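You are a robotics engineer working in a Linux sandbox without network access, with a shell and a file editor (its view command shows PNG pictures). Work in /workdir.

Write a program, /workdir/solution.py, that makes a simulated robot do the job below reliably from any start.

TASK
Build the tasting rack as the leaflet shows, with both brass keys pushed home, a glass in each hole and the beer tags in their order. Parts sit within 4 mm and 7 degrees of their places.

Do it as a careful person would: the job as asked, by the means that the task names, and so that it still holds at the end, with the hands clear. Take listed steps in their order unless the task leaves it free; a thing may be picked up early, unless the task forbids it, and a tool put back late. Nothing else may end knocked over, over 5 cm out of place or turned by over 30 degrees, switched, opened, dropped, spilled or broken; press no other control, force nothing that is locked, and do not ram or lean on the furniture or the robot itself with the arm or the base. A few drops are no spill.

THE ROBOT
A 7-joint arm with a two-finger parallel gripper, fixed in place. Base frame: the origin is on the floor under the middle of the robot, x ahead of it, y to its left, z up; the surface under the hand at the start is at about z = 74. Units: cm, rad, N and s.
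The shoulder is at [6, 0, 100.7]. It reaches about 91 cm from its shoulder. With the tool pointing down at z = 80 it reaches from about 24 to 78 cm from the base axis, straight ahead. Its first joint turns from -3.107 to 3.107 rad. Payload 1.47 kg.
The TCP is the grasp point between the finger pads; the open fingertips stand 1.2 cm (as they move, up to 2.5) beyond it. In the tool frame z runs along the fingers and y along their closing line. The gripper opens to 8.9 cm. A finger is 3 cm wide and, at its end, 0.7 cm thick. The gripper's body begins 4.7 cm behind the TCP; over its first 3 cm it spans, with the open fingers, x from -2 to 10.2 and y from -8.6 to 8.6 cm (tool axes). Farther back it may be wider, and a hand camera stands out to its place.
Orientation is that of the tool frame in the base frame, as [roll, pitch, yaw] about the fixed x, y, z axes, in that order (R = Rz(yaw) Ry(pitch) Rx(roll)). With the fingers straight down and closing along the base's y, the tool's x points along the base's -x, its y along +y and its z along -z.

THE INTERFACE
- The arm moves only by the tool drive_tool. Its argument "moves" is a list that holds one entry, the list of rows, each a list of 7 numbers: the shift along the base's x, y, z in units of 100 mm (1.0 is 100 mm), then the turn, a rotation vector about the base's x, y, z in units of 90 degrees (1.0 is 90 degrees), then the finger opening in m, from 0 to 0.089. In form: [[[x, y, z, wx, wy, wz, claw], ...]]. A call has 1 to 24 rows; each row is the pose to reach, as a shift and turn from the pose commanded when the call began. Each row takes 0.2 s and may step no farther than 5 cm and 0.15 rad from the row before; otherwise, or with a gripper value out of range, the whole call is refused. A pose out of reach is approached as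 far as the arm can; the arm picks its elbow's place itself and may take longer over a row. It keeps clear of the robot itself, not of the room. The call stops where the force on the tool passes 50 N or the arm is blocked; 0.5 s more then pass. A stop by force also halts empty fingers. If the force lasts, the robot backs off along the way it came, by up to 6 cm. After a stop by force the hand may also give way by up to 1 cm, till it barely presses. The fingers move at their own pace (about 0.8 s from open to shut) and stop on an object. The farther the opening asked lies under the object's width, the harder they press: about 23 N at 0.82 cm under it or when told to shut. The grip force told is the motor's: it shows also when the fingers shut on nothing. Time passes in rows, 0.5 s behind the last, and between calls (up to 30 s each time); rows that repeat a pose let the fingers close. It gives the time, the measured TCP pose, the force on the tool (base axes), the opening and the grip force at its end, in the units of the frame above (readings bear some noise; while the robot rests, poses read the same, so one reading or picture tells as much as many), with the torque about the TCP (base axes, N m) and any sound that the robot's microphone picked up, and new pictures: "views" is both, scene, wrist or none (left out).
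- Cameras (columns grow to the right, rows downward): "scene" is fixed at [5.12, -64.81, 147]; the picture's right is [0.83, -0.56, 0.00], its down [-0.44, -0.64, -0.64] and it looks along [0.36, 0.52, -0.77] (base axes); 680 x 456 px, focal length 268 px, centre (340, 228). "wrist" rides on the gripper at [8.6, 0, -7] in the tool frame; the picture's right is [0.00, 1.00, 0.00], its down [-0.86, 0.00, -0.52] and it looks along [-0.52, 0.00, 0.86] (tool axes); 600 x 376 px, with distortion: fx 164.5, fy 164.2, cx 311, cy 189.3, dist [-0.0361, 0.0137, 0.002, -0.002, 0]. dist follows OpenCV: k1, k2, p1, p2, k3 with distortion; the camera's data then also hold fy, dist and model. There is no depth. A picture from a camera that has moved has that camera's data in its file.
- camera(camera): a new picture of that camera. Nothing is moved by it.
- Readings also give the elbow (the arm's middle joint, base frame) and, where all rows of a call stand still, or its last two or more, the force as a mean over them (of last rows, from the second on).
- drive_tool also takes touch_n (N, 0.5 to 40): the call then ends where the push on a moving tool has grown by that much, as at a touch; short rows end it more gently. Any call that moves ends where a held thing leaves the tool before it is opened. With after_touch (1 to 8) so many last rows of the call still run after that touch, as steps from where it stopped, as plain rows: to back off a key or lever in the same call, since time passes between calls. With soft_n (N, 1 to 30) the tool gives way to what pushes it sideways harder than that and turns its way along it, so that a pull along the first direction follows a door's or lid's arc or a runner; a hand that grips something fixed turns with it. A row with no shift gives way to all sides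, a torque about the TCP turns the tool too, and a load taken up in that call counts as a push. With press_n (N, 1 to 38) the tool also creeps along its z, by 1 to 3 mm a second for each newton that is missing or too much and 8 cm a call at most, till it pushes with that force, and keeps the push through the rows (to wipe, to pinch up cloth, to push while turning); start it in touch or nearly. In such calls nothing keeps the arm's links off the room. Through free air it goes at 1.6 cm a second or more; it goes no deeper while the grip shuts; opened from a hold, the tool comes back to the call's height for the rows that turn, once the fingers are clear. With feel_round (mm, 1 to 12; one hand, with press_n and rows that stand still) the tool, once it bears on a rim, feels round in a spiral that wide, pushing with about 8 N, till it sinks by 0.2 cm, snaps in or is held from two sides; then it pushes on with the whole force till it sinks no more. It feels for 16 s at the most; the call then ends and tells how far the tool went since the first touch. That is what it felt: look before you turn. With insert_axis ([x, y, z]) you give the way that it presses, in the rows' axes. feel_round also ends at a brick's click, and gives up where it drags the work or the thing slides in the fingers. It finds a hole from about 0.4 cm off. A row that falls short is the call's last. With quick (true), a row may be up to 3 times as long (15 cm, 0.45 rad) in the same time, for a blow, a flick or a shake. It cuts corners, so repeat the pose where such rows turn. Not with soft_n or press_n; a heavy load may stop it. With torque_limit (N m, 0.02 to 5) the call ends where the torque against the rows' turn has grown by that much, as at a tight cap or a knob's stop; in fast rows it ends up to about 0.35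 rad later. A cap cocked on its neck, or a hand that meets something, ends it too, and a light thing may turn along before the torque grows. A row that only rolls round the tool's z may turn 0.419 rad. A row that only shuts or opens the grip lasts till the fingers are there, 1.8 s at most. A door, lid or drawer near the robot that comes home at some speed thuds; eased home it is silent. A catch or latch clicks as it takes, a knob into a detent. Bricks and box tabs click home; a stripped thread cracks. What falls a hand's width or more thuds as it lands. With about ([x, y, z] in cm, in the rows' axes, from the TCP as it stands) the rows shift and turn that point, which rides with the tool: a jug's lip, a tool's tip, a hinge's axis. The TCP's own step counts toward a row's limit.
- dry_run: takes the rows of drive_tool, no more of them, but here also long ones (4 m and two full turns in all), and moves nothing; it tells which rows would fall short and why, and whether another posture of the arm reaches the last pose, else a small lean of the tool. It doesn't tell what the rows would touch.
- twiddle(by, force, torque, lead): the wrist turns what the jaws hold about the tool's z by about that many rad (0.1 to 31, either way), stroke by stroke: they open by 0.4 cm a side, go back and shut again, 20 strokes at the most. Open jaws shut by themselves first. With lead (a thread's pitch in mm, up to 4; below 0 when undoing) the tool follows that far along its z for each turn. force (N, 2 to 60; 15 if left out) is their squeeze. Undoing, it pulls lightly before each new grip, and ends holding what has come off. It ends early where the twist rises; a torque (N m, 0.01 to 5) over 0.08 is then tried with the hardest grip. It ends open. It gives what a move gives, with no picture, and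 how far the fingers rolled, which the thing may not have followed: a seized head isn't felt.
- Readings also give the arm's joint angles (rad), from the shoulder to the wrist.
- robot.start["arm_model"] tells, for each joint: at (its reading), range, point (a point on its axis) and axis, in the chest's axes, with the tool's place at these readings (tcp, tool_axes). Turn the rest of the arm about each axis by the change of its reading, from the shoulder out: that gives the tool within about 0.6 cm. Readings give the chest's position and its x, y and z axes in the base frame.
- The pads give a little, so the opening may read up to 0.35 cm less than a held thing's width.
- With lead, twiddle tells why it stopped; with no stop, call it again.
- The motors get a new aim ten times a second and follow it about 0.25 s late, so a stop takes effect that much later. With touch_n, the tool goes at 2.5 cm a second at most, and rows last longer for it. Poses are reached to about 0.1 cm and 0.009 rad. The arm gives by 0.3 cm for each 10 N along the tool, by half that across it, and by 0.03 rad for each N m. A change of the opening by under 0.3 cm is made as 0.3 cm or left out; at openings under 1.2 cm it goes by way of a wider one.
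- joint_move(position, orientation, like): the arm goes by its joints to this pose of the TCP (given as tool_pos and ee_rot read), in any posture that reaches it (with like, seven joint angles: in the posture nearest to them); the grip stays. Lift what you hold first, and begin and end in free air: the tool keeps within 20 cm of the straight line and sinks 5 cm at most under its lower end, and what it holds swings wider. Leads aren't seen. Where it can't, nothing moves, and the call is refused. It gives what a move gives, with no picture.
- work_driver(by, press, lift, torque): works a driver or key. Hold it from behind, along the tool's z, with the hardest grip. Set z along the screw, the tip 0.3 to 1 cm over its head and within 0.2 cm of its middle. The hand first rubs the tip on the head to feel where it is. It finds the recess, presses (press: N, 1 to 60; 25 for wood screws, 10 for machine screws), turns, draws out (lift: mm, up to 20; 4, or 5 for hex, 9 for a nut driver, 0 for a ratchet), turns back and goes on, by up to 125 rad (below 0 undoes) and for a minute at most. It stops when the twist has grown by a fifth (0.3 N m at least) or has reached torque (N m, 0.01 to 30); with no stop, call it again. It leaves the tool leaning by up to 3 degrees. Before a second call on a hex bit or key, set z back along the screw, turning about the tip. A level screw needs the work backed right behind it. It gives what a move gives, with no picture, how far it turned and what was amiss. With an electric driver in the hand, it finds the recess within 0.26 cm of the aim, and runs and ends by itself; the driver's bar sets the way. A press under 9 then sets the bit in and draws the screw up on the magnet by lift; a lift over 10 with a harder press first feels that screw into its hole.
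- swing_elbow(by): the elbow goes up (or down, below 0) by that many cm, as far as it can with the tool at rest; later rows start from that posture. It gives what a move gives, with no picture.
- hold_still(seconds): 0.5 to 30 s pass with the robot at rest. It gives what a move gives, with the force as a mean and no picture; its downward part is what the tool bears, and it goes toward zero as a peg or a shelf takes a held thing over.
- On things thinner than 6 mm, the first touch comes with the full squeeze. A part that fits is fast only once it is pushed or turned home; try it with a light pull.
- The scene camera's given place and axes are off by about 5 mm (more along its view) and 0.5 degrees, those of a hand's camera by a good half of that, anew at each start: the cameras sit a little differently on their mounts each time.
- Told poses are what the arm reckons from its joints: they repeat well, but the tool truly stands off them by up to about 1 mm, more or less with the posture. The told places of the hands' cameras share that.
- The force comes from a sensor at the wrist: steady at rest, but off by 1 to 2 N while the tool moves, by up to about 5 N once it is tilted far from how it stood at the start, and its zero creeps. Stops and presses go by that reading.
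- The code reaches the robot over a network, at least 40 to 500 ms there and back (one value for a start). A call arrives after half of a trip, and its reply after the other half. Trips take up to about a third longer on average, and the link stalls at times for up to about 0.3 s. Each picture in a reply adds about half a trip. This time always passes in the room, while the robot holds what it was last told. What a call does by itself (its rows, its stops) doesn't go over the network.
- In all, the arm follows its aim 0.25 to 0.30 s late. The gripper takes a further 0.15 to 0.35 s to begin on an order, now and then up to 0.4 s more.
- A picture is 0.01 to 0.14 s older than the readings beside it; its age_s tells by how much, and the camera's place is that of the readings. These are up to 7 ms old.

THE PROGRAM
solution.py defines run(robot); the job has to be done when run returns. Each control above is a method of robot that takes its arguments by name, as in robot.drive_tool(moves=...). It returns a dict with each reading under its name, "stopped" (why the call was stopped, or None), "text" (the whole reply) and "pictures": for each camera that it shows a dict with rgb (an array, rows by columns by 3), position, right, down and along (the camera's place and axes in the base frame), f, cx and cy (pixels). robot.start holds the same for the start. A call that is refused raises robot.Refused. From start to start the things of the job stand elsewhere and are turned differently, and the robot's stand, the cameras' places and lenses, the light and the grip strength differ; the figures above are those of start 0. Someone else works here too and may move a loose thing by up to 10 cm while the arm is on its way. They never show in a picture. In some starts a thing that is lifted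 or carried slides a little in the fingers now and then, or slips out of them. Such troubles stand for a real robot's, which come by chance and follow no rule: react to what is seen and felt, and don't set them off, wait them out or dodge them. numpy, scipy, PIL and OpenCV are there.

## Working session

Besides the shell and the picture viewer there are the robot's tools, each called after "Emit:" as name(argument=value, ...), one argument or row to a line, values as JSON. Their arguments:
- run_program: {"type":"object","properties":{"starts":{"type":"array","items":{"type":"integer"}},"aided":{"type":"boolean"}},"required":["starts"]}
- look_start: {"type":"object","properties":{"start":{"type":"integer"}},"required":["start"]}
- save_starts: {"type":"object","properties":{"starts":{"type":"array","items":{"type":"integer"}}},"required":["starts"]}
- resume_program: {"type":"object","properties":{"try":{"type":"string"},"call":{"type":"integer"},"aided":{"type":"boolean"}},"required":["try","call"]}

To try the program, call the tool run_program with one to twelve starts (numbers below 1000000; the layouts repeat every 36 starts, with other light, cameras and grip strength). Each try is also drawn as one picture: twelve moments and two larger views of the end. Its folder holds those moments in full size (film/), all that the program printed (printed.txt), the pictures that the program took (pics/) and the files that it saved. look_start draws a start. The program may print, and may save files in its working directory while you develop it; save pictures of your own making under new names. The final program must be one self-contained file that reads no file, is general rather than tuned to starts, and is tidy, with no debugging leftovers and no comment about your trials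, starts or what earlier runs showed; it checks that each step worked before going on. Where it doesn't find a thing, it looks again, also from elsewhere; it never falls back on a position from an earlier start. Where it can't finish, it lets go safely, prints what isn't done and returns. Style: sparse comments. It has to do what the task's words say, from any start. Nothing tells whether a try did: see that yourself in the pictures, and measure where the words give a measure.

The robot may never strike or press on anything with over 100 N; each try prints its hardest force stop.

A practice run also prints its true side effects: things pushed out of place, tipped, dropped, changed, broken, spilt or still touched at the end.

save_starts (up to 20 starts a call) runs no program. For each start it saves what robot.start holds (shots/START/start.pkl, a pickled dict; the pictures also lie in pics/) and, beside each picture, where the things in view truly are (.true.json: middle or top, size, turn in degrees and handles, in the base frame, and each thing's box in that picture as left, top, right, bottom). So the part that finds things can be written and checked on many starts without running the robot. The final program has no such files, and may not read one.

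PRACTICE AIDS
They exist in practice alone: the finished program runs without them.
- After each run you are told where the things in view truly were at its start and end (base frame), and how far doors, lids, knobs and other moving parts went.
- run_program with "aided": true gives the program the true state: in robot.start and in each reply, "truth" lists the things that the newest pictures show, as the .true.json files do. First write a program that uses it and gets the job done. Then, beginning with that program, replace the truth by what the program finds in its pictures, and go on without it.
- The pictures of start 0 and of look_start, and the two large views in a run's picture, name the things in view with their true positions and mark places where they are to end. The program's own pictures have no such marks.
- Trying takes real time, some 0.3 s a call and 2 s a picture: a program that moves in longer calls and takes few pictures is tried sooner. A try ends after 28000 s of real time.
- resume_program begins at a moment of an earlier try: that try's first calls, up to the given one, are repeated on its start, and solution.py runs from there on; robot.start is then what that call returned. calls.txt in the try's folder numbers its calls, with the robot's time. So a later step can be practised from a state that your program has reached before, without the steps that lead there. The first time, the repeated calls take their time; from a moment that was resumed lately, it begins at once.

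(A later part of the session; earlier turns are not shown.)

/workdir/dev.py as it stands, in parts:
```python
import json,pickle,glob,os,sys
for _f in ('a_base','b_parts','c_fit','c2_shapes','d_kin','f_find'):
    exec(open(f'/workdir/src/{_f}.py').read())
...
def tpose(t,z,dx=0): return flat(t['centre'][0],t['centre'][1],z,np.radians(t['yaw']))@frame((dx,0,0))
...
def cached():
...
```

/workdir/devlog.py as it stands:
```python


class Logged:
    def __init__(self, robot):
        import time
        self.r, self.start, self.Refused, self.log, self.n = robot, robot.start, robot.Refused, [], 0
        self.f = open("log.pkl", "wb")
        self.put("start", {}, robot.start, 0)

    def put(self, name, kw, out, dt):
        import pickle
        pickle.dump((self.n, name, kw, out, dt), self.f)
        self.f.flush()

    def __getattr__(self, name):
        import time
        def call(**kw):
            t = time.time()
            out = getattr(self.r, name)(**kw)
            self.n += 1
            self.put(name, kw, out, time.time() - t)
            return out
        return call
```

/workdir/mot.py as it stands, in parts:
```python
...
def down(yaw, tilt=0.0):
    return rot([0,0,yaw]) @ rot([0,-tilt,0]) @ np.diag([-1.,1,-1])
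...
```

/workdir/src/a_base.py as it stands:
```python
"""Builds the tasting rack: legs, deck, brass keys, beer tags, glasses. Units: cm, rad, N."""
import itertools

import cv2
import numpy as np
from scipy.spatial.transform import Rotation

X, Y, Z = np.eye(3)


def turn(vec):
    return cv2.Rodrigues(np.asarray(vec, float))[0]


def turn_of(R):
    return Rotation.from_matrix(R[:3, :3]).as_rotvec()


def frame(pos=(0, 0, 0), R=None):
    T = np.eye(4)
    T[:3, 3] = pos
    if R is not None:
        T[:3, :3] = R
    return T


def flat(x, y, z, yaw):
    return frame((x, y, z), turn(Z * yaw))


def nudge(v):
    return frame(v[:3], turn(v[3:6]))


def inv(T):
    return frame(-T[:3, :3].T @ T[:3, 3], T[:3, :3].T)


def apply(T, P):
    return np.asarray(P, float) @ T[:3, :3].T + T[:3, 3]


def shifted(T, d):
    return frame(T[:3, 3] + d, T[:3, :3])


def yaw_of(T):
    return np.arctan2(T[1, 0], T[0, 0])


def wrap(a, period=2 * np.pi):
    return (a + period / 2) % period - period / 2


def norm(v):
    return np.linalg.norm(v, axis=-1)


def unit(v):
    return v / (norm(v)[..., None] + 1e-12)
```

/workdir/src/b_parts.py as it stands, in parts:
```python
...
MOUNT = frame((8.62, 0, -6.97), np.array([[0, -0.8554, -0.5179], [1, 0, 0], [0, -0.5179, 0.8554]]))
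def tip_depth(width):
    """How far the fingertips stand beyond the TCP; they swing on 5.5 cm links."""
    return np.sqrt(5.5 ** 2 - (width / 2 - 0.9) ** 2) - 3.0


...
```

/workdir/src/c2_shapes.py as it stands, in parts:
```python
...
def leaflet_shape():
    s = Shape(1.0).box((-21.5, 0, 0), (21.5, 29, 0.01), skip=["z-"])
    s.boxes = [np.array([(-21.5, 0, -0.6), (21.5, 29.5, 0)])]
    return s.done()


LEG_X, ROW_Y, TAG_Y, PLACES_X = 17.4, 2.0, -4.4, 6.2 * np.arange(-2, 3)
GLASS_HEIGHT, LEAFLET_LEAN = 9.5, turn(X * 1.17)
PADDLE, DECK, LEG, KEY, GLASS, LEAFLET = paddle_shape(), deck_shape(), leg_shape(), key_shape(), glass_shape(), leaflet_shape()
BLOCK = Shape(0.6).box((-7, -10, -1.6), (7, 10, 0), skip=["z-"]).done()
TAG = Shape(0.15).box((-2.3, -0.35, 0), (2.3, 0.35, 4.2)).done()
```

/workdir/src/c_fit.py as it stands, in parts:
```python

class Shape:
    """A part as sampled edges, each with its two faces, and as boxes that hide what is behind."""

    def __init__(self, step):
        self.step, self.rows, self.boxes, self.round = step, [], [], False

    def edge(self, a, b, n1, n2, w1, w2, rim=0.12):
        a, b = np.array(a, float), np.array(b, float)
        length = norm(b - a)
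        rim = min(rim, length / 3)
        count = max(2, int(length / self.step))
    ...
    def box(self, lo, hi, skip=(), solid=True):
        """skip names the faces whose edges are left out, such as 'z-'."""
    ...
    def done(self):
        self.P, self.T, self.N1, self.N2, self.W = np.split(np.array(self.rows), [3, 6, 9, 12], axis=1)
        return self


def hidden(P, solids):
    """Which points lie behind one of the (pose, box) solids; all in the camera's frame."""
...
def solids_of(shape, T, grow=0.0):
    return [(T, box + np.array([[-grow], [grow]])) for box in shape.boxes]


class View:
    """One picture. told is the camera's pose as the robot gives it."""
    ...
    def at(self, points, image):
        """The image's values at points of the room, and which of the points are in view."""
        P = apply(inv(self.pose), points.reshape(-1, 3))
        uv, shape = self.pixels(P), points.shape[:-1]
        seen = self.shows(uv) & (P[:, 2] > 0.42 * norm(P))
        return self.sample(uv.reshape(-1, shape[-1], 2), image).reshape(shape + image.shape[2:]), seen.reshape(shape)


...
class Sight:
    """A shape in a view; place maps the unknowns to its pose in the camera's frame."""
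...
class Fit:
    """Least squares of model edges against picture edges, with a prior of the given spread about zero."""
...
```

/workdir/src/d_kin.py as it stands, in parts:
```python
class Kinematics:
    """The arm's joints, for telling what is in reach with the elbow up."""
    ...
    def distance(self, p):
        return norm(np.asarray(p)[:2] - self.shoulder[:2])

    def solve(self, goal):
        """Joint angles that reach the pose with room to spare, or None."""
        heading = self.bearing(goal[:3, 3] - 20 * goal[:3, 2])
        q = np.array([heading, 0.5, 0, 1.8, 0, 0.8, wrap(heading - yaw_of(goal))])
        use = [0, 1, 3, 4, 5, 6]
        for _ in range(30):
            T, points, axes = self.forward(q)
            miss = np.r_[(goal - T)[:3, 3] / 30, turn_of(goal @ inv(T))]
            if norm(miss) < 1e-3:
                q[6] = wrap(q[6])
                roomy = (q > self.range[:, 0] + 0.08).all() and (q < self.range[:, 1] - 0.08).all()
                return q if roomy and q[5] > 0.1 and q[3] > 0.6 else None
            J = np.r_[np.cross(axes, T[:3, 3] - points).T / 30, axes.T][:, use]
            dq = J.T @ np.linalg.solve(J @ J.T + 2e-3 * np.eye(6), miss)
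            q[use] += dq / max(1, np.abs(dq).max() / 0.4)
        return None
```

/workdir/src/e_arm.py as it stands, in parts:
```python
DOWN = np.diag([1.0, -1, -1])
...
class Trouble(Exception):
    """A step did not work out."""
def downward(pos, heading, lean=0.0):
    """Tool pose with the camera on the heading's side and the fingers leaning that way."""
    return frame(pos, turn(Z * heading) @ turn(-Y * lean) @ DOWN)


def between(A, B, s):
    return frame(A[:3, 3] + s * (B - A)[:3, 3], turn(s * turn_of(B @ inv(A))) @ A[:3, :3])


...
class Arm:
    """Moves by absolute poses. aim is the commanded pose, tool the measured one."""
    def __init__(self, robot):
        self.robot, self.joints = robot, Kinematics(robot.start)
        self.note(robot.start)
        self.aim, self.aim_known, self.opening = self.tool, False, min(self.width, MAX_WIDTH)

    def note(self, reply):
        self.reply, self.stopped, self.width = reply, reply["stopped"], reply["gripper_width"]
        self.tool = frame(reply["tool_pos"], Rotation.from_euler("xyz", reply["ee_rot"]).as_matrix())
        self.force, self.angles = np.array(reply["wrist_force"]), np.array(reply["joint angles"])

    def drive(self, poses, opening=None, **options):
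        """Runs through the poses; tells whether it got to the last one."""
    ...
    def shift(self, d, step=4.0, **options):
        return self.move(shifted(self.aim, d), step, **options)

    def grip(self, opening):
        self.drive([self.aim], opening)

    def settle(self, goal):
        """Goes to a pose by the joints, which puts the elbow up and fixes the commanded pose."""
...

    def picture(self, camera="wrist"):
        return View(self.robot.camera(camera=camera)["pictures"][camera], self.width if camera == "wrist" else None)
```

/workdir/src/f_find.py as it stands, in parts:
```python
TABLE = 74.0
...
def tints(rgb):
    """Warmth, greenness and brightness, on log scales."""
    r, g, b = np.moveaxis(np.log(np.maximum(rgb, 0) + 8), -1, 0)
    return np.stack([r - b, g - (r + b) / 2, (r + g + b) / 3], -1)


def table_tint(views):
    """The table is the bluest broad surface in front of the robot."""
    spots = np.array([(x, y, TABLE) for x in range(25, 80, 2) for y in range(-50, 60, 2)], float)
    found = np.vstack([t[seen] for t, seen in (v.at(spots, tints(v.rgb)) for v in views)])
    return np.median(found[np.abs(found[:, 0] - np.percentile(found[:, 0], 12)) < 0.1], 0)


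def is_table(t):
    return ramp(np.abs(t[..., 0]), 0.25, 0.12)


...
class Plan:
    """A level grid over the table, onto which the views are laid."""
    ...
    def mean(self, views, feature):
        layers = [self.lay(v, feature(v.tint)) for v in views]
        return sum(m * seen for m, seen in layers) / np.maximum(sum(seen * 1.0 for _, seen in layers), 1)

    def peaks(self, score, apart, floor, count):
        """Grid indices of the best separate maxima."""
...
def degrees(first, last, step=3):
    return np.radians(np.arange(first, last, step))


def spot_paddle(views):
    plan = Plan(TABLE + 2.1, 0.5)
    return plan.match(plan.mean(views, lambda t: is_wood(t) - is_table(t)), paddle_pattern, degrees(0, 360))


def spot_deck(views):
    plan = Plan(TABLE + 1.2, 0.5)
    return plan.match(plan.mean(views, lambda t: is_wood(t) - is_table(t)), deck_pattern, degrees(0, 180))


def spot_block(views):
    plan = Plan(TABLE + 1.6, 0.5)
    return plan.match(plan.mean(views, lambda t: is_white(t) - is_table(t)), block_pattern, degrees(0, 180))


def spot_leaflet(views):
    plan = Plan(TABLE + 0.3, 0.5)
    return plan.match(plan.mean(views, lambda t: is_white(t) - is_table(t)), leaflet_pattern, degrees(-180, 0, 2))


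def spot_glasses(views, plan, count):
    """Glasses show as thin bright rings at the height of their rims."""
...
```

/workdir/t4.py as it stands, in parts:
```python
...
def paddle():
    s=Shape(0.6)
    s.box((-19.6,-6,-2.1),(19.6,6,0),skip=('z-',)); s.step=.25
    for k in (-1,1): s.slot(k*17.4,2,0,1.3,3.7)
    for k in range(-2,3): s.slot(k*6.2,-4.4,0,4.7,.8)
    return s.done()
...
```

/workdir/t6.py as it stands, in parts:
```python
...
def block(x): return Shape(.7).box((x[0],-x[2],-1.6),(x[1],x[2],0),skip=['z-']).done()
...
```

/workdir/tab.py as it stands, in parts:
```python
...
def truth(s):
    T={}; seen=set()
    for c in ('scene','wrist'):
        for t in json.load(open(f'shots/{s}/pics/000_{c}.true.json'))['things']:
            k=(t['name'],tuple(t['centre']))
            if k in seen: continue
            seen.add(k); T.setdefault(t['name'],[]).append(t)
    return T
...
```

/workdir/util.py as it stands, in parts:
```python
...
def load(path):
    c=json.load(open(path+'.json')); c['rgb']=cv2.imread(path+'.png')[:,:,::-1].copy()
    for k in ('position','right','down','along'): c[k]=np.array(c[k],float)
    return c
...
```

View /workdir/v/a.png

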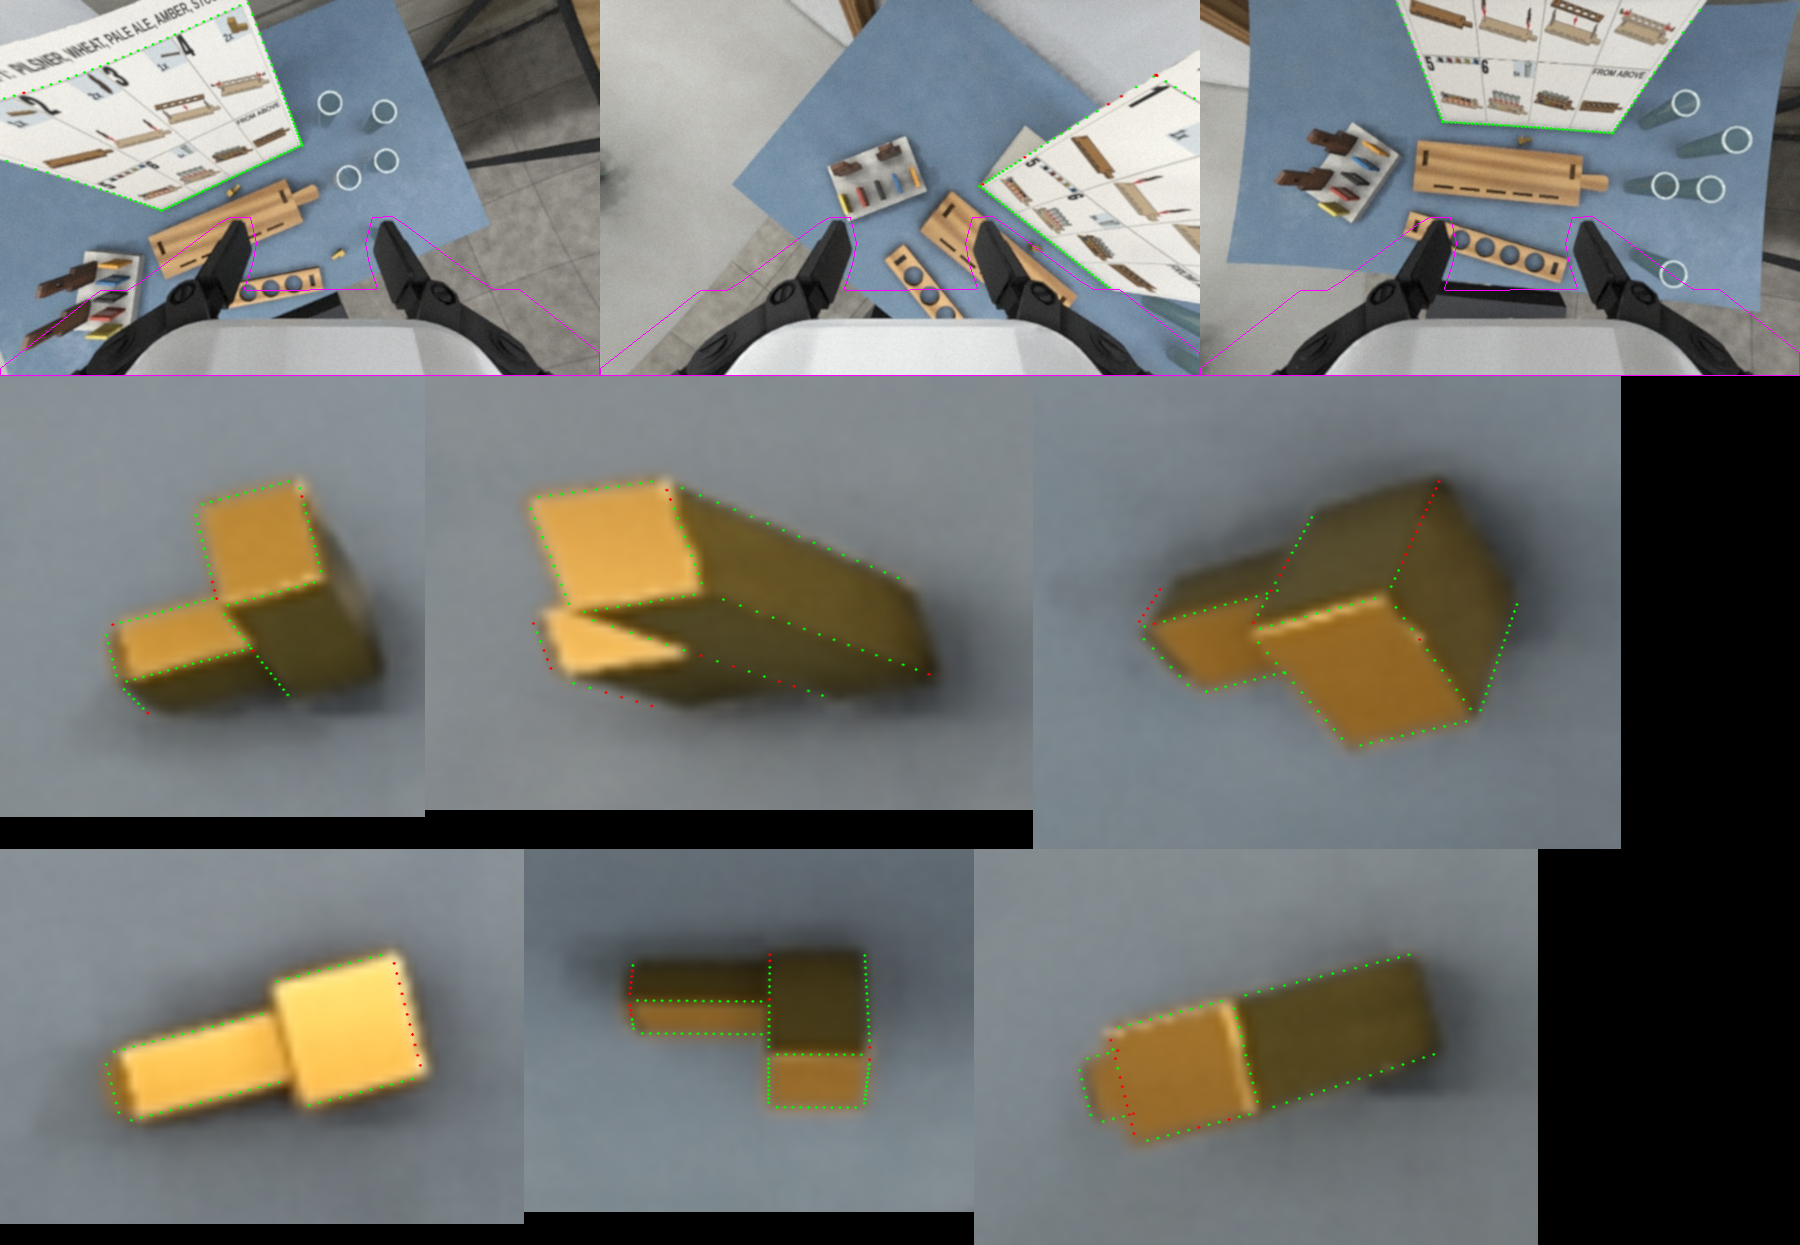

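```bash
cd /workdir && python3 - <<'EOF'
s=open('src/c2_shapes.py').read()
s=s.replace('''    s = Shape(1.0).box((-21.5, 0, 0), (21.5, 29, 0.01), skip=["z-"])
    s.boxes = [np.array([(-21.5, 0, -0.6), (21.5, 29.5, 0)])]''','''    s = Shape(1.0).box((-21, 0, 0), (21, 26, 0.01), skip=["z-", "y+"])
    s.boxes = [np.array([(-21, 0, -0.6), (21, 31, 0)])]''').replace("turn(X * 1.17)","frame((0, 0, 0.25), turn(X * np.pi / 3))")
open('src/c2_shapes.py','w').write(s)
s=open('src/c_fit.py').read()
s=s.replace('''        self.P, self.T, self.N1, self.N2, self.W = np.split(np.array(self.rows), [3, 6, 9, 12], axis=1)
''','''        self.P, self.T, self.N1, self.N2, self.W = np.split(np.array(self.rows), [3, 6, 9, 12], axis=1)
        self.skin = np.vstack([skin(lo, hi, 1.5) for lo, hi in self.boxes])
        if self.round:
            self.skin[:, :2] = unit(self.skin[:, :2]) * self.boxes[0][1, 0]
''')
s=s.replace('''

class Shape:''','''

def skin(lo, hi, step):
    """Points on the faces of a box."""
    grid = np.stack(np.meshgrid(*[np.linspace(a, b, int((b - a) / step) + 2) for a, b in zip(lo, hi)]), -1).reshape(-1, 3)
    return grid[(np.isclose(grid, lo) | np.isclose(grid, hi)).any(1)]


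class Shape:''',1)
open('src/c_fit.py','w').write(s)
EOF
cat >> src/f_find.py <<'EOF'


class Thing:
    def __init__(self, name, shape, pose=None):
        self.name, self.shape, self.pose, self.seated = name, shape, pose, False

    @property
    def pos(self):
        return self.pose[:3, 3]


def solids_in(view, things, grow=0.0):
    return [s for t in things for s in solids_of(t.shape, inv(view.pose) @ t.pose, grow)]


class Blob:
    """The pixels round a spot, for comparing a colour's outline with that of a shape."""

    def __init__(self, views, centre, radius, feature, others):
        self.patches = []
        span = np.linspace(-radius, radius, 29)
        disc = np.array([(a, b) for a in span for b in span if np.hypot(a, b) <= radius])
        for view in views:
            ahead = centre - view.pose[:3, 3]
            right = unit(np.cross(ahead, view.pose[:3, 1]))
            points = centre + disc[:, :1] * right + disc[:, 1:] * unit(np.cross(ahead, right))
            value, seen = view.at(points, view.tint)
            far = apply(inv(view.pose), points) * 1.6
            seen &= ~hidden(far, solids_in(view, others, 0.25))
            if seen.mean() > 0.3:
                self.patches.append((inv(view.pose), far[seen], feature(value[seen]), min(1, 25 / norm(ahead))))

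    def overlap(self, shape, pose):
        both = either = 0
        for back, far, value, weight in self.patches:
            inside = hidden(far, solids_of(shape, back @ pose))
            both += weight * value[inside].sum()
            either += weight * (inside.sum() + value[~inside].sum())
        return both / max(either, 30)

    def best(self, shape, poses):
        """Slides and turns the likeliest of the poses over the table until the outlines agree."""
        found = []
        for score, pose in sorted(((self.overlap(shape, p), p) for p in poses), key=lambda c: -c[0])[:4]:
            for step in (0.4, 0.4, 0.2, 0.2, 0.1, 0.1):
                for dx, dy, yaw in np.r_[np.eye(3), -np.eye(3)] * (step, step, step / 2):
                    other = frame(pose[:3, 3] + (dx, dy, 0), turn(Z * yaw) @ pose[:3, :3])
                    score, pose = max((score, pose), (self.overlap(shape, other), other), key=lambda c: c[0])
            found.append((score, pose))
        return max(found, key=lambda c: c[0])


def key_at(views, spot, others):
    blob = Blob(views, np.r_[spot[:2], TABLE + 0.8], 3.2, is_brass, others)
    return blob.best(KEY, [flat(*spot[:2], TABLE, yaw) @ frame((-0.5, 0, 0)) for yaw in degrees(0, 360, 20)])


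def spot_keys(views, others, plan, count):
    """Keys are small brass blobs with bare table round them."""
    points = plan.points.reshape(-1, 3)
    free = np.ones(len(points), bool)
    for thing in others:
        free &= distances(points, thing) > 0.5
    free = free.reshape(plan.points.shape[:2])
    brass = (plan.mean(views, is_brass) * free).astype(np.float32)
    busy = (plan.mean(views, lambda t: 1 - is_table(t)) * free).astype(np.float32)
    near, wide = (cv2.GaussianBlur(m, (0, 0), s / plan.cell) for m, s in ((brass, 0.7), (busy, 3.0)))
    spots = [plan.points[at] for at in plan.peaks(near - wide, 3, 0.1, count + 3)]
    return sorted((key_at(views, spot, others) for spot in spots), key=lambda c: -c[0])


def distances(points, thing):
    """Signed distances from the points to a thing."""
    local, least = apply(inv(thing.pose), points), np.inf
    for lo, hi in thing.shape.boxes:
        d = np.maximum(lo - local, local - hi)
        if thing.shape.round:
            d = np.c_[norm(local[:, :2]) - hi[0], d[:, 2]]
        least = np.minimum(least, norm(np.maximum(d, 0)) + np.minimum(d.max(1), 0))
    return least
EOF
cat > t10.py <<'EOF'
exec(open('dev.py').read())
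import time
np.set_printoptions(precision=2)
def things_of(T,V):
    th=[Thing('p',PADDLE,tpose(T['flight paddle'][0],76.1,-3.3)),Thing('d',DECK,tpose(T['glass deck'][0],75.2))]
    lg=T['rack leg']; b=dict(centre=np.mean([t['centre'] for t in lg],0),yaw=lg[0]['yaw'])
    th+=[Thing('b',BLOCK,tpose(b,75.6,4))]+[Thing('l',LEG,tpose(l,75.6)) for l in lg]+[Thing('t',TAG,tpose(T[n][0],74.5)) for n in T if 'tag' in n]
    th+=[Thing('g',GLASS,tpose(g,74)) for g in T['flight glass']]+[Thing('f',LEAFLET,spot_leaflet(V)[0][1]@LEAFLET_LEAN)]
    return th
for s,(V,T) in cached().items():
    W=V[1:6]; th=things_of(T,W); t=time.time()
    c=spot_keys(W,[x for x in th if x.name!='g'],Plan(74.9,.33),2); out=[]
    for a,p in c:
        k=min(T['brass key'],key=lambda k:norm(k['centre'][:2]-p[:2,3]))
        out.append('%.2f d%.1f a%.0f'%(a,norm(k['centre'][:2]-p[:2,3]),wrap(np.degrees(yaw_of(p))-k['yaw'],360)))
    print(s,out,'%.1fs'%(time.time()-t))
EOF
python3 t10.py
```

```text
0 ['0.84 d0.1 a4', '0.76 d0.1 a1', '0.43 d81.3 a-107', '0.00 d58.5 a-56'] 2.4s
1 ['0.72 d0.1 a-5', '0.58 d0.1 a-4', '0.48 d108.3 a-60'] 2.7s
2 ['0.74 d0.2 a3', '0.67 d0.1 a5', '0.00 d61.9 a136'] 3.0s
5 ['0.82 d0.2 a-0', '0.74 d0.1 a-4', '0.00 d49.8 a177', '0.00 d52.4 a-123'] 3.4s
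6 ['0.75 d0.2 a-3', '0.74 d0.1 a2', '0.00 d70.2 a8', '0.00 d68.4 a-141'] 3.4s
9 ['0.78 d0.2 a1', '0.75 d0.2 a3', '0.00 d39.0 a-34', '0.00 d42.3 a175'] 3.3s
14 ['0.78 d0.1 a2', '0.68 d0.2 a4', '0.00 d69.6 a148'] 2.7s
15 ['0.76 d0.2 a2', '0.61 d0.2 a0', '0.44 d92.6 a65', '0.00 d63.0 a19'] 3.5s
16 ['0.77 d0.1 a-4', '0.73 d0.1 a-2', '0.00 d50.4 a-113', '0.00 d52.1 a-113'] 2.3s
17 ['0.74 d0.1 a-4', '0.55 d0.1 a1'] 2.3s
18 ['0.78 d0.0 a-4', '0.73 d0.2 a-2', '0.00 d52.7 a73', '0.00 d67.2 a73', '0.00 d46.8 a73'] 3.4s
29 ['0.78 d0.0 a1', '0.71 d0.2 a-1'] 2.6s
```

```bash
cd /workdir && python3 - <<'EOF'
s=open('src/f_find.py').read()
s=s.replace('''            if seen.mean() > 0.3:
''','''            if seen.mean() > 0.3 and is_table(value[seen]).mean() > 0.3:
''')
open('src/f_find.py','w').write(s)
s=open('src/d_kin.py').read()
s=s.replace('''    def solve(self, goal):''','''    def stretch(self, T):
        """The distance from shoulder to wrist that a tool pose asks for."""
        flange = T[:3, 3] - 24.7 * T[:3, 2] - self.shoulder
        return norm(flange - 7.6 * unit(flange - (flange @ T[:3, 2]) * T[:3, 2]))

    def solve(self, goal):''')
open('src/d_kin.py','w').write(s)
EOF
cat > src/g_plan.py <<'EOF'


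FULL_STRETCH, LEAST_STRETCH, MAX_ROLL = 64.3, 12.0, 2.9


@functools.lru_cache(None)
def hand_points(width):
    """Points on the hand and wrist, in the tool frame."""
    tip, half, wide = tip_depth(width), width / 2, 5.4 + 0.38 * width
    finger = [(tip, 1.25, half, half + 0.7), (tip - 1, 1.5, half, half + 0.7), (tip - 1.1, 1.5, half, half + 1.35),
              (tip - 3, 1.6, half, half + 1.5), (tip - 4, 1.8, half, half + 2.2), (-4.2, 1.8, half, wide), (-7.5, 1.8, 0, wide)]
    points = []
    for a, b in zip(finger, finger[1:]):
        for z, x, y0, y1 in np.linspace(a, b, int((a[0] - b[0]) / 0.6) + 2):
            points += [(u, side * v, z) for u in np.linspace(-x, x, 5) for v in (y0, y1) for side in (-1, 1)]
    boxes = [((-3.5, -5.5, -12), (3.5, 5.5, -4.2)), ((-6, -2.5, -12), (-3.5, 2.5, -7.6)), ((7, -2.3, -10.5), (11.2, 2.3, -6.0)),
             ((3.5, -1.5, -13), (9, 1.5, -8.5))]
    points += [p for lo, hi in boxes for p in skin(lo, hi, 1.4)]
    points += [(5.5 * np.cos(a), 5.5 * np.sin(a), z) for a in degrees(0, 360, 40) for z in range(-13, -32, -3)]
    return np.array(points)


def clearance(points, things):
    centre = points.mean(0)
    radius = norm(points - centre).max()
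    near = [t for t in things if distances(centre[None], t)[0] < radius + 4]
    return min([4.0] + [distances(points, t).min() for t in near])


class Planner:
    """Ways for the hand, in cylinder coordinates round the shoulder."""

    def __init__(self, joints):
        self.joints, self.axis = joints, joints.shoulder * (1, 1, 0)

    def split(self, T):
        """bearing, distance, height, roll against the bearing, and the tool's lean"""
        pos, swing = T[:3, 3], np.cross(-Z, T[:3, 2])
        swing = unit(swing) * np.arctan2(norm(swing), -T[2, 2])
        heading, bearing = yaw_of(turn(-swing) @ T[:3, :3]), self.joints.bearing(pos)
        return np.r_[bearing, self.joints.distance(pos), pos[2], wrap(heading - bearing), (turn(-Z * heading) @ swing)[:2]]

    def join(self, c):
        pos = self.axis + (c[1] * np.cos(c[0]), c[1] * np.sin(c[0]), c[2])
        return frame(pos, turn(Z * (c[0] + c[3])) @ turn((c[4], c[5], 0)) @ DOWN)

    def reaches(self, T):
        return LEAST_STRETCH < self.joints.stretch(T) < FULL_STRETCH and abs(self.split(T)[3]) < MAX_ROLL

    def leg(self, a, b):
        d = np.abs(b - a)
        far = norm(np.array([d[0] * max(a[1], b[1]), d[1], d[2]]))
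        angle = np.hypot(abs((b - a)[[0, 3]].sum()), norm(d[4:])) + 0.3 * norm(d[4:])
        count = int(np.ceil(max(far / 4.5, angle / 0.135, 1e-6)))
        return [self.join(a + (b - a) * k / count) for k in range(1, count + 1)]

    def route(self, start, goal, points, things):
        """The lowest way that keeps well clear, or else the clearest one."""
        a, b = self.split(start), self.split(goal)

        def room(T):
            return clearance(apply(T, points), things)

        need = min(3.0, room(start) - 0.1, room(goal) - 0.1)
        ways = [(rise + 0.25 * max(0, max(a[1], b[1]) - cap), rise, cap)
                for rise in (0, 3, 6, 10, 15) for cap in (99, 68, 60, 52, 44, 36) if cap == 99 or cap < max(a[1], b[1])]
        best = (-np.inf, None)
        for _, rise, cap in sorted(ways):
            a1, b1 = (np.r_[c[0], min(c[1], cap), max(a[2], b[2]) + rise, c[3:]] for c in (a, b))
            legs = [self.leg(p, q) for p, q in ((a, a1), (a1, b1), (b1, b)) if norm(p - q) > 1e-6]
            poses = [T for part in legs for T in part + part[-1:]][:-1]
            if any(self.joints.stretch(T) > FULL_STRETCH + 0.3 for T in poses):
                continue
            spare = np.inf
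            for k, (before, T) in enumerate(zip([start] + poses, poses)):
                wanted = min(3.0, need + 0.4 * min(norm((T - end)[:3, 3]) for end in (start, goal)))
                spare = min(spare, room(T) - wanted, room(between(before, T, 0.5)) - need)
                if spare < best[0]:
                    break
            if spare >= 0:
                return poses
            best = max(best, (spare, poses), key=lambda c: c[0])
        return best[1] if best[0] + need > -0.3 else None
EOF
sed -i 's/^import itertools/import functools\nimport itertools/' src/a_base.py
sed -i "s/'d_kin','f_find'/'d_kin','e_arm','f_find','g_plan'/" dev.py
cat > t11.py <<'EOF'
exec(open('dev.py').read())
from tab import truth
K=Kinematics(pickle.load(open('shots/0/start.pkl','rb')))
for r in (20,22,24,70,71,72,73):
    T=downward((6+r,0,80),0); print(r,K.stretch(T),K.solve(T))
for s in range(36):
    T=truth(s); out=[]
    for n in T:
        for t in T[n]:
            c=np.array(t['centre']); y=np.radians(t['yaw'])
            if 'tag' in n: z=79;hs=(y,y+np.pi)
            elif 'leg' in n: z=82.5;hs=(y+np.pi/2,y-np.pi/2)
            elif 'key' in n: z=76.9;hs=y+np.arange(4)*np.pi/2
            elif 'glass deck' in n:
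                if K.distance(c)<25: out.append('deck r%.0f'%K.distance(c))
                continue
            elif 'glass' in n: z=83.8;hs=(K.bearing(c),)
            else: continue
            up=10.5 if 'glass' in n else 4
            ok=[l for l in np.arange(0,.9,.1) if any(max(K.stretch(downward((c[0],c[1],zz),h,sg*l)) for zz in (z,z+up))<64.3 for h in hs for sg in (1,-1))]
            if not ok or ok[0]>0: out.append('%s r%.0f lean %s'%(n,K.distance(c),'%.1f'%ok[0] if ok else 'NONE'))
            if K.distance(c)<25: out.append('%s r%.0f'%(n,K.distance(c)))
    print(s,out)
EOF
python3 t11.py
```

```text
20 13.025862863856224 None
22 14.94098848831572 None
24 16.875815981920617 [ 0.002 -0.479  0.     3.041 -0.     0.579  0.002]
70 62.519383936001375 [0.001 1.035 0.    0.944 0.    1.163 0.   ]
71 63.51734699455046 [0.001 1.105 0.    0.816 0.    1.22  0.   ]
72 64.51537313442235 [0.001 1.215 0.    0.616 0.    1.311 0.   ]
73 65.5134594727045 None
0 ['flight glass r70 lean 0.1']
1 ['flight glass r80 lean 0.5']
2 ['brass key r81 lean 0.5', 'flight glass r82 lean 0.6', 'flight glass r72 lean 0.1']
3 ['flight glass r22']
4 ['flight glass r80 lean 0.5', 'flight glass r83 lean 0.6', 'flight glass r70 lean 0.1', 'pale ale tag r72 lean 0.2']
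5 ['rack leg r77 lean 0.3', 'flight glass r76 lean 0.3', 'pilsner tag r73 lean 0.1', 'pale ale tag r76 lean 0.5']
6 ['brass key r73 lean 0.1', 'flight glass r82 lean 0.6', 'flight glass r77 lean 0.3']
7 ['deck r24', 'flight glass r70 lean 0.1', 'flight glass r80 lean 0.5']
8 ['brass key r73 lean 0.1']
9 []
10 ['flight glass r73 lean 0.2', 'flight glass r83 lean 0.6', 'flight glass r70 lean 0.1']
11 []
12 ['brass key r74 lean 0.1', 'flight glass r72 lean 0.1', 'flight glass r76 lean 0.3']
13 ['flight glass r78 lean 0.4', 'flight glass r81 lean 0.5']
14 ['flight glass r79 lean 0.4', 'flight glass r85 lean 0.7']
15 ['brass key r81 lean 0.7', 'flight glass r73 lean 0.2', 'flight glass r72 lean 0.1', 'flight glass r81 lean 0.5']
16 ['deck r25']
17 ['flight glass r75 lean 0.3']
18 ['brass key r84 lean 0.6', 'flight glass r75 lean 0.3', 'flight glass r80 lean 0.5']
19 ['flight glass r74 lean 0.2', 'flight glass r81 lean 0.5']
20 ['deck r24', 'flight glass r71 lean 0.1', 'flight glass r82 lean 0.6', 'flight glass r73 lean 0.2']
21 ['deck r25']
22 ['flight glass r76 lean 0.3']
23 ['brass key r77 lean 0.3', 'flight glass r70 lean 0.1', 'flight glass r79 lean 0.4']
24 ['brass key r19']
25 ['rack leg r73 lean 0.2', 'flight glass r76 lean 0.3']
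26 ['flight glass r69 lean 0.1']
27 ['brass key r74 lean 0.2', 'flight glass r79 lean 0.4']
28 ['rack leg r73 lean 0.1']
29 ['brass key r76 lean 0.2', 'deck r21', 'flight glass r74 lean 0.2', 'flight glass r71 lean 0.1']
30 ['flight glass r76 lean 0.3']
31 ['flight glass r70 lean 0.1']
32 ['brass key r24', 'flight glass r73 lean 0.2']
33 ['brass key r76 lean 0.2', 'flight glass r76 lean 0.3', 'flight glass r77 lean 0.3']
34 ['rack leg r73 lean 0.1', 'flight glass r75 lean 0.3', 'flight glass r70 lean 0.1', 'pale ale tag r73 lean 0.2']
35 ['flight glass r79 lean 0.4', 'flight glass r72 lean 0.2', 'flight glass r84 lean 0.6']
```

```bash
cd /workdir && python3 - <<'EOF'
s=open('src/e_arm.py').read()
s=s.replace('''        self.robot, self.joints = robot, Kinematics(robot.start)
''','''        self.robot, self.joints, self.offset = robot, Kinematics(robot.start), np.eye(4)
''')
s=s.replace('''        self.tool = frame(reply["tool_pos"], Rotation.from_euler("xyz", reply["ee_rot"]).as_matrix())
''','''        self.reading = frame(reply["tool_pos"], Rotation.from_euler("xyz", reply["ee_rot"]).as_matrix())
        self.tool = frame((self.reading + self.offset)[:3, 3], (self.offset @ self.reading)[:3, :3])
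''')
s=s[:s.index('    def picture(')]+'''    def picture(self):
        """A wrist picture; its pose is finer than the tool's reading, and so corrects it."""
        view = View(self.robot.camera(camera="wrist")["pictures"]["wrist"], self.width)
        self.tool = view.told @ inv(MOUNT)
        self.offset = frame((self.tool - self.reading)[:3, 3], (self.tool @ inv(self.reading))[:3, :3])
        self.aim, self.aim_known = between(self.aim, self.tool, 0.6 if self.aim_known else 1), True
        return view
'''
open('src/e_arm.py','w').write(s)
s=open('src/g_plan.py').read()
s=s.replace("64.3, 12.0, 2.9","64.3, 13.0, 2.9")
open('src/g_plan.py','w').write(s)
EOF
cat > src/h_table.py <<'EOF'


TAG_TINTS = {"pilsner": (-0.48, 0.07), "wheat": (0.88, 0.21), "pale ale": (1.28, 0.19), "amber": (1.06, -0.25), "stout": (0.33, -0.02)}
ON_TABLE = np.array([1, 1, 1e-3, 1e-4, 1e-4, 0.08])


class Table:
    """What is where, as far as the pictures have shown."""

    def __init__(self):
        self.paddle, self.deck, self.block = Thing("paddle", PADDLE), Thing("deck", DECK), Thing("block", BLOCK)
        self.leaflet = Thing("leaflet", LEAFLET)
        self.legs, self.keys = [Thing("leg", LEG) for _ in range(2)], [Thing("key", KEY) for _ in range(2)]
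        self.tags = [Thing(beer + " tag", TAG) for beer in TAG_TINTS]
        self.glasses = [Thing("glass", GLASS) for _ in range(5)]
        self.all = [self.paddle, self.deck, self.block, self.leaflet] + self.legs + self.keys + self.tags + self.glasses
        self.held = None

    def others(self, *things):
        return [t for t in self.all if t.pose is not None and t is not self.held and t not in things]

    def opaque(self, *things):
        return [t for t in self.others(*things) if t.shape is not GLASS]

    def fit(self, group, views, spread=ON_TABLE, reaches=(5, 3, 2, 1.5, 1.5), extra=()):
        """Fits things that move as one; gives the fit and that move. spread is in the base's axes."""
        centre = frame(group[0].pos)

        def move(x):
            return centre @ nudge(x) @ inv(centre)

        sights = [Sight(v, t.shape, lambda x, back=inv(v.pose), pose=t.pose: back @ move(x) @ pose,
                        solids_in(v, self.opaque(t), 0.02) + list(extra)) for v in views for t in group]
        fit = Fit(sights, spread, reaches)
        return fit, move(fit.x)

    def track(self, group, views, share=0.6, least=25, **options):
        """Updates the things' poses if the pictures bear them out."""
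        fit, move = self.fit(group, views, **options)
        log("track", group[0].name, fit.x, fit.share, fit.matches)
        if fit.share < share or fit.matches < least:
            return False
        for thing in group:
            thing.pose = move @ thing.pose
        return True

    def choose(self, thing, views, poses, **options):
        """Takes the first of the poses that the edges confirm."""
        before = thing.pose
        for thing.pose in poses:
            if self.track([thing], views, **options):
                return True
        thing.pose = before
        return False

    def find_block(self, views):
        if not self.choose(self.block, views, [pose for _, pose in spot_block(views)]):
            return False

        def tint(pose, point):
            values = [v.at(apply(pose, [point]), v.tint) for v in views]
            return np.median([t[0] for t, seen in values if seen[0]] or [(9, 9, 9)], 0)

        best = np.inf
        for pose in (self.block.pose, self.block.pose @ flat(0, 0, 0, np.pi)):
            seen = np.array([tint(pose, (3.05, 4.2 * k, 3.0))[:2] for k in range(-2, 3)])
            cost = norm((np.array(list(TAG_TINTS.values()))[:, None] - seen) * (1, 2))
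            order = linear_sum_assignment(cost)[1]
            log("tags", order, cost[range(5), order])
            if cost[range(5), order].sum() < best:
                best, self.block.pose = cost[range(5), order].sum(), pose
                for tag, k in zip(self.tags, order):
                    tag.pose = pose @ frame((3.05, 4.2 * (k - 2), -1.1))
                for leg, y in zip(self.legs, (-5, 5)):
                    leg.pose = pose @ frame((-4, y, 0))
        return best < 1.5

    def find_loose(self, views):
        glasses = [pose for score, pose in spot_glasses(views, Plan(TABLE + GLASS_HEIGHT, 0.2), 5) if score > 0.45]
        keys = [pose for score, pose in spot_keys(views, self.opaque(*self.keys), Plan(TABLE + 0.9, 0.33), 2) if score > 0.45]
        for things, poses in ((self.glasses, glasses), (self.keys, keys)):
            for thing, pose in zip(things, poses):
                thing.pose = pose
        log("loose", len(glasses), len(keys))
EOF
sed -i 's/^from scipy.spatial/from scipy.optimize import linear_sum_assignment\nfrom scipy.spatial/' src/a_base.py
cat > src/i_build.py <<'EOF'


class Hold:
    """How a kind of part is gripped: its width, where the pads bite, and how low the tips may go."""

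    def __init__(self, width, spare, heading, bite, depth, floor, turns):
        self.width, self.spare, self.heading, self.bite, self.depth, self.floor = width, spare, heading, bite, depth, floor
        self.turns = [flat(0, 0, 0, 2 * np.pi * k / turns) for k in range(turns)]

    def tool(self, lean, flip=False):
        """The tool's pose in the part's frame."""
        T = downward(self.bite, self.heading + np.pi * flip, lean) @ frame(Z * (self.depth - tip_depth(self.width)))
        return shifted(T, Z * max(0, self.floor - apply(T, hand_points(self.width))[:, 2].min()))


HOLDS = {LEG: Hold(1.2, 2.0, np.pi / 2, (0, 0, 6.0), 1.6, 4.2, 2), TAG: Hold(0.7, 1.7, 0, (0, 0, 3.2), 1.3, 1.7, 2),
         DECK: Hold(6.0, 2.0, 0, (0, 0, -0.45), 0.5, -0.95, 2), KEY: Hold(1.4, 2.0, 0, (1.05, 0, 1.25), 0.9, 0.35, 1),
         GLASS: Hold(5.2, 2.0, 0, (0, 0, GLASS_HEIGHT), 2.0, 0, 24)}
LEANS = [0] + [s * a for a in (0.15, 0.3, 0.45, 0.6, 0.72, 0.85) for s in (1, -1)]


class Builder:
    def __init__(self, robot):
        self.arm, self.table = Arm(robot), Table()
        self.planner = Planner(self.arm.joints)
        self.mount, self.tint, self.in_hand = np.eye(4), None, None

    def look(self):
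        view = self.arm.picture()
        view.pose = view.told @ self.mount
        if self.tint is None:
            self.tint = table_tint([view])
        view.tint = tints(view.rgb) - self.tint
        return view

    def travel(self, goal, opening=None):
        points = hand_points(round(max(self.arm.width, opening or 0), 1))
        if self.table.held:
            points = np.vstack([points, apply(self.in_hand, self.table.held.shape.skin)])
        poses = self.planner.route(self.arm.aim, goal, points, self.table.others())
        if poses is None:
            raise Trouble("no free way")
        log("travel", len(poses), self.planner.split(goal))
        if not self.arm.drive(poses + [goal], opening):
            raise Trouble(f"the arm was stopped on its way ({self.arm.stopped})")

    def lookout(self, bearing, distance, height, lean, roll=0.0):
        return self.planner.join(np.array([bearing, distance, height, roll, 0, -lean]))

    def survey(self):
        table, joints = self.table, self.arm.joints
        self.arm.settle(self.lookout(np.clip(joints.bearing(self.arm.tool[:3, 3]), -0.3, 0.3), 42, 108, 0.5))
        views = [self.look()]
        table.choose(table.paddle, views, [p for _, p in spot_paddle(views)])
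        table.choose(table.leaflet, views, [p @ LEAFLET_LEAN for _, p in spot_leaflet(views)])
        bearing, distance = joints.bearing(table.paddle.pos), joints.distance(table.paddle.pos)
        for turned, out, lean in ((-0.5, 54, 0.45), (-0.8, 42, 0.1), (0, 38, 0.3), (0.6, 48, 0.35)):
            self.travel(self.lookout(bearing + turned, out, 105, lean))
            views.append(self.look())
        table.choose(table.deck, views, [p for _, p in spot_deck(views)])
        table.find_block(views)
        table.find_loose(views)
        close = []
        for roll in (-1.9, 0, 1.9):
            self.travel(self.lookout(bearing, distance - 6, 91, 0, roll))
            close.append(self.look())
        self.calibrate(views + close)
        table.track([table.leaflet], views)
        table.find_block(views)
        table.find_loose(views)

    def calibrate(self, views):
        """Finds how the camera really sits on the hand, together with the paddle's and the deck's places."""
        flats = (self.table.paddle, self.table.deck)

        def pose(x, k):
            return flats[k].pose @ flat(x[7 + 3 * k], x[8 + 3 * k], x[6], x[9 + 3 * k])

        fit = Fit([Sight(v, flats[k].shape, lambda x, v=v, k=k: inv(v.told @ nudge(x)) @ pose(x, k),
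                         solids_in(v, self.table.opaque(*flats), 0.3)) for v in views for k in (0, 1)],
                  [0.3] * 3 + [0.008] * 3 + [0.05] + [1, 1, 0.1] * 2, (6, 4, 3, 2, 1.5, 1.5))
        log("calibrate", fit.x, fit.share)
        self.mount = nudge(fit.x)
        for k, thing in enumerate(flats):
            thing.pose = pose(fit.x, k)
        for view in views:
            view.pose = view.told @ self.mount

    def merit(self, T, opening, things):
        """How good a pose is for gripping or letting go; -inf where it won't do."""
        above = T @ frame(-Z * 4.5)
        if not all(self.planner.reaches(P) for P in (T, above, shifted(T, Z * 2))):
            return -np.inf
        room = min(clearance(apply(P, hand_points(opening)), things) for P in (T, above))
        stretch = self.arm.joints.stretch(T)
        if room < 0.15:
            return -np.inf
        return min(room, 1.5) - 0.1 * abs(self.planner.split(T)[3]) - 0.4 * max(0, stretch - 63, 18 - stretch)

    def plan_grip(self, thing, goal):
        """The tool's pose on the part for picking it, and the way round in which the part is set down."""
        hold, things = HOLDS[thing.shape], self.table.others(thing)
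        best = (-np.inf,)
        for lean, flip in itertools.product(LEANS, (False, True) if len(hold.turns) == 1 else (False,)):
            if best[0] > 3 - 3 * abs(lean):
                break
            G = hold.tool(lean, flip)
            pick, put = (max(((self.merit(pose @ S @ G, opening, things), S) for S in hold.turns), key=lambda c: c[0])
                         for pose, opening in ((thing.pose, hold.width + hold.spare), (goal, hold.width + 1.2)))
            best = max(best, (pick[0] + put[0] - 3 * abs(lean), G, pick[1], put[1]), key=lambda c: c[0])
        if best[0] == -np.inf:
            raise Trouble(f"no grip on the {thing.name} is in reach")
        thing.pose = thing.pose @ best[2]
        return best[1], goal @ best[3]
EOF
cat > x_exp.py <<'EOF'


def st(b, tag):
    a = b.arm
    log(tag, "z %.2f" % a.tool[2, 3], "F", a.force, "T", np.array(a.reply["torque"]), "w", a.width, a.stopped, {k: v for k, v in a.reply.items() if "sound" in k or "heard" in k}, [l for l in a.reply["text"].split("\n") if l.split(":")[0] not in a.reply or "sound" in l])


def pick(b, thing, goal):
    arm, table, hold = b.arm, b.table, HOLDS[thing.shape]
    G, goal = b.plan_grip(thing, goal)
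    b.travel(thing.pose @ G @ frame(-Z * 4.5), hold.width + hold.spare)
    v = b.look()
    if thing.shape in (LEG, TAG):
        table.track([table.block] + [t for t in table.legs + table.tags if not t.seated], [v])
        table.track([thing], [v], least=10, spread=[.07, .07, .01, 1e-4, 1e-4, .01], reaches=(2, 1.5, 1.5))
    elif thing.shape is GLASS:
        c = spot_glasses([v], Plan(TABLE + GLASS_HEIGHT, 0.1, thing.pos - 8, thing.pos + 8), 1)
        log("glass", c[0][0], c[0][1][:3, 3] - thing.pos)
        thing.pose[:3, 3] = c[0][1][:3, 3]
    else:
        table.track([thing], [v], least=10, spread=[.3, .3, .001, 1e-4, 1e-4, .1])
    T = thing.pose @ G
    arm.move(T @ frame(-Z * 4.0))
    arm.move(T, step=0.5, touch_n=8); st(b, "down")
    arm.grip(0); st(b, "grip")
    b.in_hand = inv(G); table.held = thing
    arm.shift(Z * 2, step=0.5); st(b, "lift")
    return G, goal


def rack(b):
    return [b.table.paddle] + [t for t in b.table.all if t.seated and t.shape is not GLASS]


def put(b, thing, G, goal, entry):
    arm, table = b.arm, b.table
    rel = inv(table.paddle.pose) @ goal
    b.travel(shifted(goal @ G, Z * (entry + 1.5)))
    v = b.look()
    table.track(rack(b), [v], spread=[.3, .3, .03, 1e-4, 1e-4, .02], extra=solids_of(thing.shape, inv(v.pose) @ arm.tool @ b.in_hand, 0.1))
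    if thing.shape is not GLASS:
        f = Fit([Sight(v, thing.shape, lambda x: inv(v.pose) @ arm.tool @ nudge(x) @ b.in_hand, masked=thing.shape is DECK)], [.1, .05, .05, .005, .01, .005], (3, 2, 1.5, 1.5))
        log("inhand", f.x, f.error, f.share, f.matches)
        b.in_hand = nudge(f.x) @ b.in_hand
    T = table.paddle.pose @ rel @ inv(b.in_hand)
    arm.move(shifted(T, Z * (entry + 0.5)))
    arm.move(shifted(T, -Z * 0.4), step=0.2, touch_n=4); st(b, "touch"); log("left", (arm.tool - T)[:3, 3])
    if (arm.tool - T)[2, 3] > entry - 0.3:
        b.look()
        arm.drive([arm.aim] * 4, press_n=10, feel_round=3); st(b, "feel"); log("left", (arm.tool - T)[:3, 3])
    if thing.shape is not GLASS:
        for n in (8, 12):
            arm.move(shifted(arm.aim, -Z * 1.2), step=0.1, touch_n=n); st(b, "push"); log("left", (arm.tool - T)[:3, 3])
        b.look()
        arm.move(shifted(arm.aim, Z * (arm.force[2] / 33 + 0.12)), step=0.1, wait=2); st(b, "pull"); log("left", (arm.tool - T)[:3, 3])
    arm.grip(HOLDS[thing.shape].width + 1.2); st(b, "open")
    arm.move(arm.aim @ frame(-Z * 4.5), step=1.5)
    thing.pose, thing.seated, table.held = table.paddle.pose @ rel, True, None
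    v = b.look()
    if thing.shape is not GLASS:
        f, m = table.fit([thing], [v], [.1, .1, .1, .02, .02, .02], (3, 2, 1.5)); log("after", f.x, f.share)
    table.track(rack(b), [v], spread=[.3, .3, .03, 1e-4, 1e-4, .02])


def put_key(b, thing, G, goal):
    arm, table = b.arm, b.table
    rel = inv(table.paddle.pose) @ goal
    b.travel(goal @ frame((2.6, 0, 1.5)) @ G)
    v = b.look()
    table.track(rack(b), [v], spread=[.3, .3, .03, 1e-4, 1e-4, .02])
    T = table.paddle.pose @ rel @ inv(b.in_hand); out = (table.paddle.pose @ rel)[:3, 0]
    arm.move(shifted(T, out * 2.5 + Z * 0.5))
    arm.move(shifted(T, out * 2.5 - Z * 0.3), step=0.08, touch_n=2); st(b, "touch"); log("left", (arm.tool - T)[:3, 3])
    arm.move(shifted(T, out * 2.5 + Z * 0.04), wait=2); st(b, "level"); b.look()
    arm.move(shifted(T, out * 0.95 + Z * 0.04), step=0.1, touch_n=6); st(b, "slide"); log("left", (arm.tool - T)[:3, 3] @ out)
    table.track(rack(b), [b.look()], spread=[.3, .3, .03, 1e-4, 1e-4, .02])
    arm.grip(2.6)
    arm.move(shifted(arm.aim, out * 3.0), step=1); arm.grip(0); b.look()
    T0 = arm.aim
    for n in range(4):
        arm.move(shifted(arm.aim, -out * 0.4), step=0.1, touch_n=15, wait=2); st(b, "push"); log("went", (arm.tool - T0)[:3, 3] @ out)
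        table.track(rack(b), [b.look()], spread=[.3, .3, .03, 1e-4, 1e-4, .02])
    arm.shift(out * 1); arm.shift(Z * 5)
    thing.pose, thing.seated, table.held = table.paddle.pose @ rel, True, None
    b.look()


def run(robot):
    robot = Logged(robot); LOG["robot"] = robot
    b = Builder(robot); table = b.table
    b.survey()
    for t in table.all: log(t.name, None if t.pose is None else (t.pos, np.degrees(yaw_of(t.pose))))
    for leg, s in zip(table.legs, (-1, 1)):
        G, goal = pick(b, leg, table.paddle.pose @ frame((s * LEG_X, ROW_Y, 0))); put(b, leg, G, goal, 1.05)
    G, goal = pick(b, table.deck, table.paddle.pose @ frame((0, ROW_Y, 5))); put(b, table.deck, G, goal, 3.75)
    for key, s in zip(table.keys, (-1, 1)):
        goal = table.paddle.pose @ flat(s * 17.65, ROW_Y, 5, 0 if s > 0 else np.pi)
        G, _ = pick(b, key, goal @ frame(X * 1.0)); put_key(b, key, G, goal)
    for tag, x in list(zip(table.tags, PLACES_X))[:2]:
        G, goal = pick(b, tag, table.paddle.pose @ frame((x, TAG_Y, -1.1))); put(b, tag, G, goal, 1.1)
    for glass, x in list(zip(table.glasses, PLACES_X))[:2]:
        G, goal = pick(b, glass, table.paddle.pose @ frame((x, ROW_Y, 0))); put(b, glass, G, goal, 5)
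EOF
cat >> devlog.py <<'EOF'


LOG = {}


def log(*a):
    if "f" not in LOG:
        LOG["f"] = open("notes.txt", "w")
    with np.printoptions(precision=3, suppress=True, linewidth=200):
        print(LOG["robot"].n if "robot" in LOG else 0, *[round(x, 3) if isinstance(x, float) else x for x in a], file=LOG["f"], flush=True)
EOF
cat src/*.py | head -0; ls src; cat src/a_base.py src/b_parts.py src/c_fit.py src/c2_shapes.py src/d_kin.py src/e_arm.py src/f_find.py src/g_plan.py src/h_table.py src/i_build.py devlog.py x_exp.py > solution.py; python3 -c "import solution"
```

```text
a_base.py
b_parts.py
c2_shapes.py
c_fit.py
d_kin.py
e_arm.py
f_find.py
g_plan.py
h_table.py
i_build.py
```

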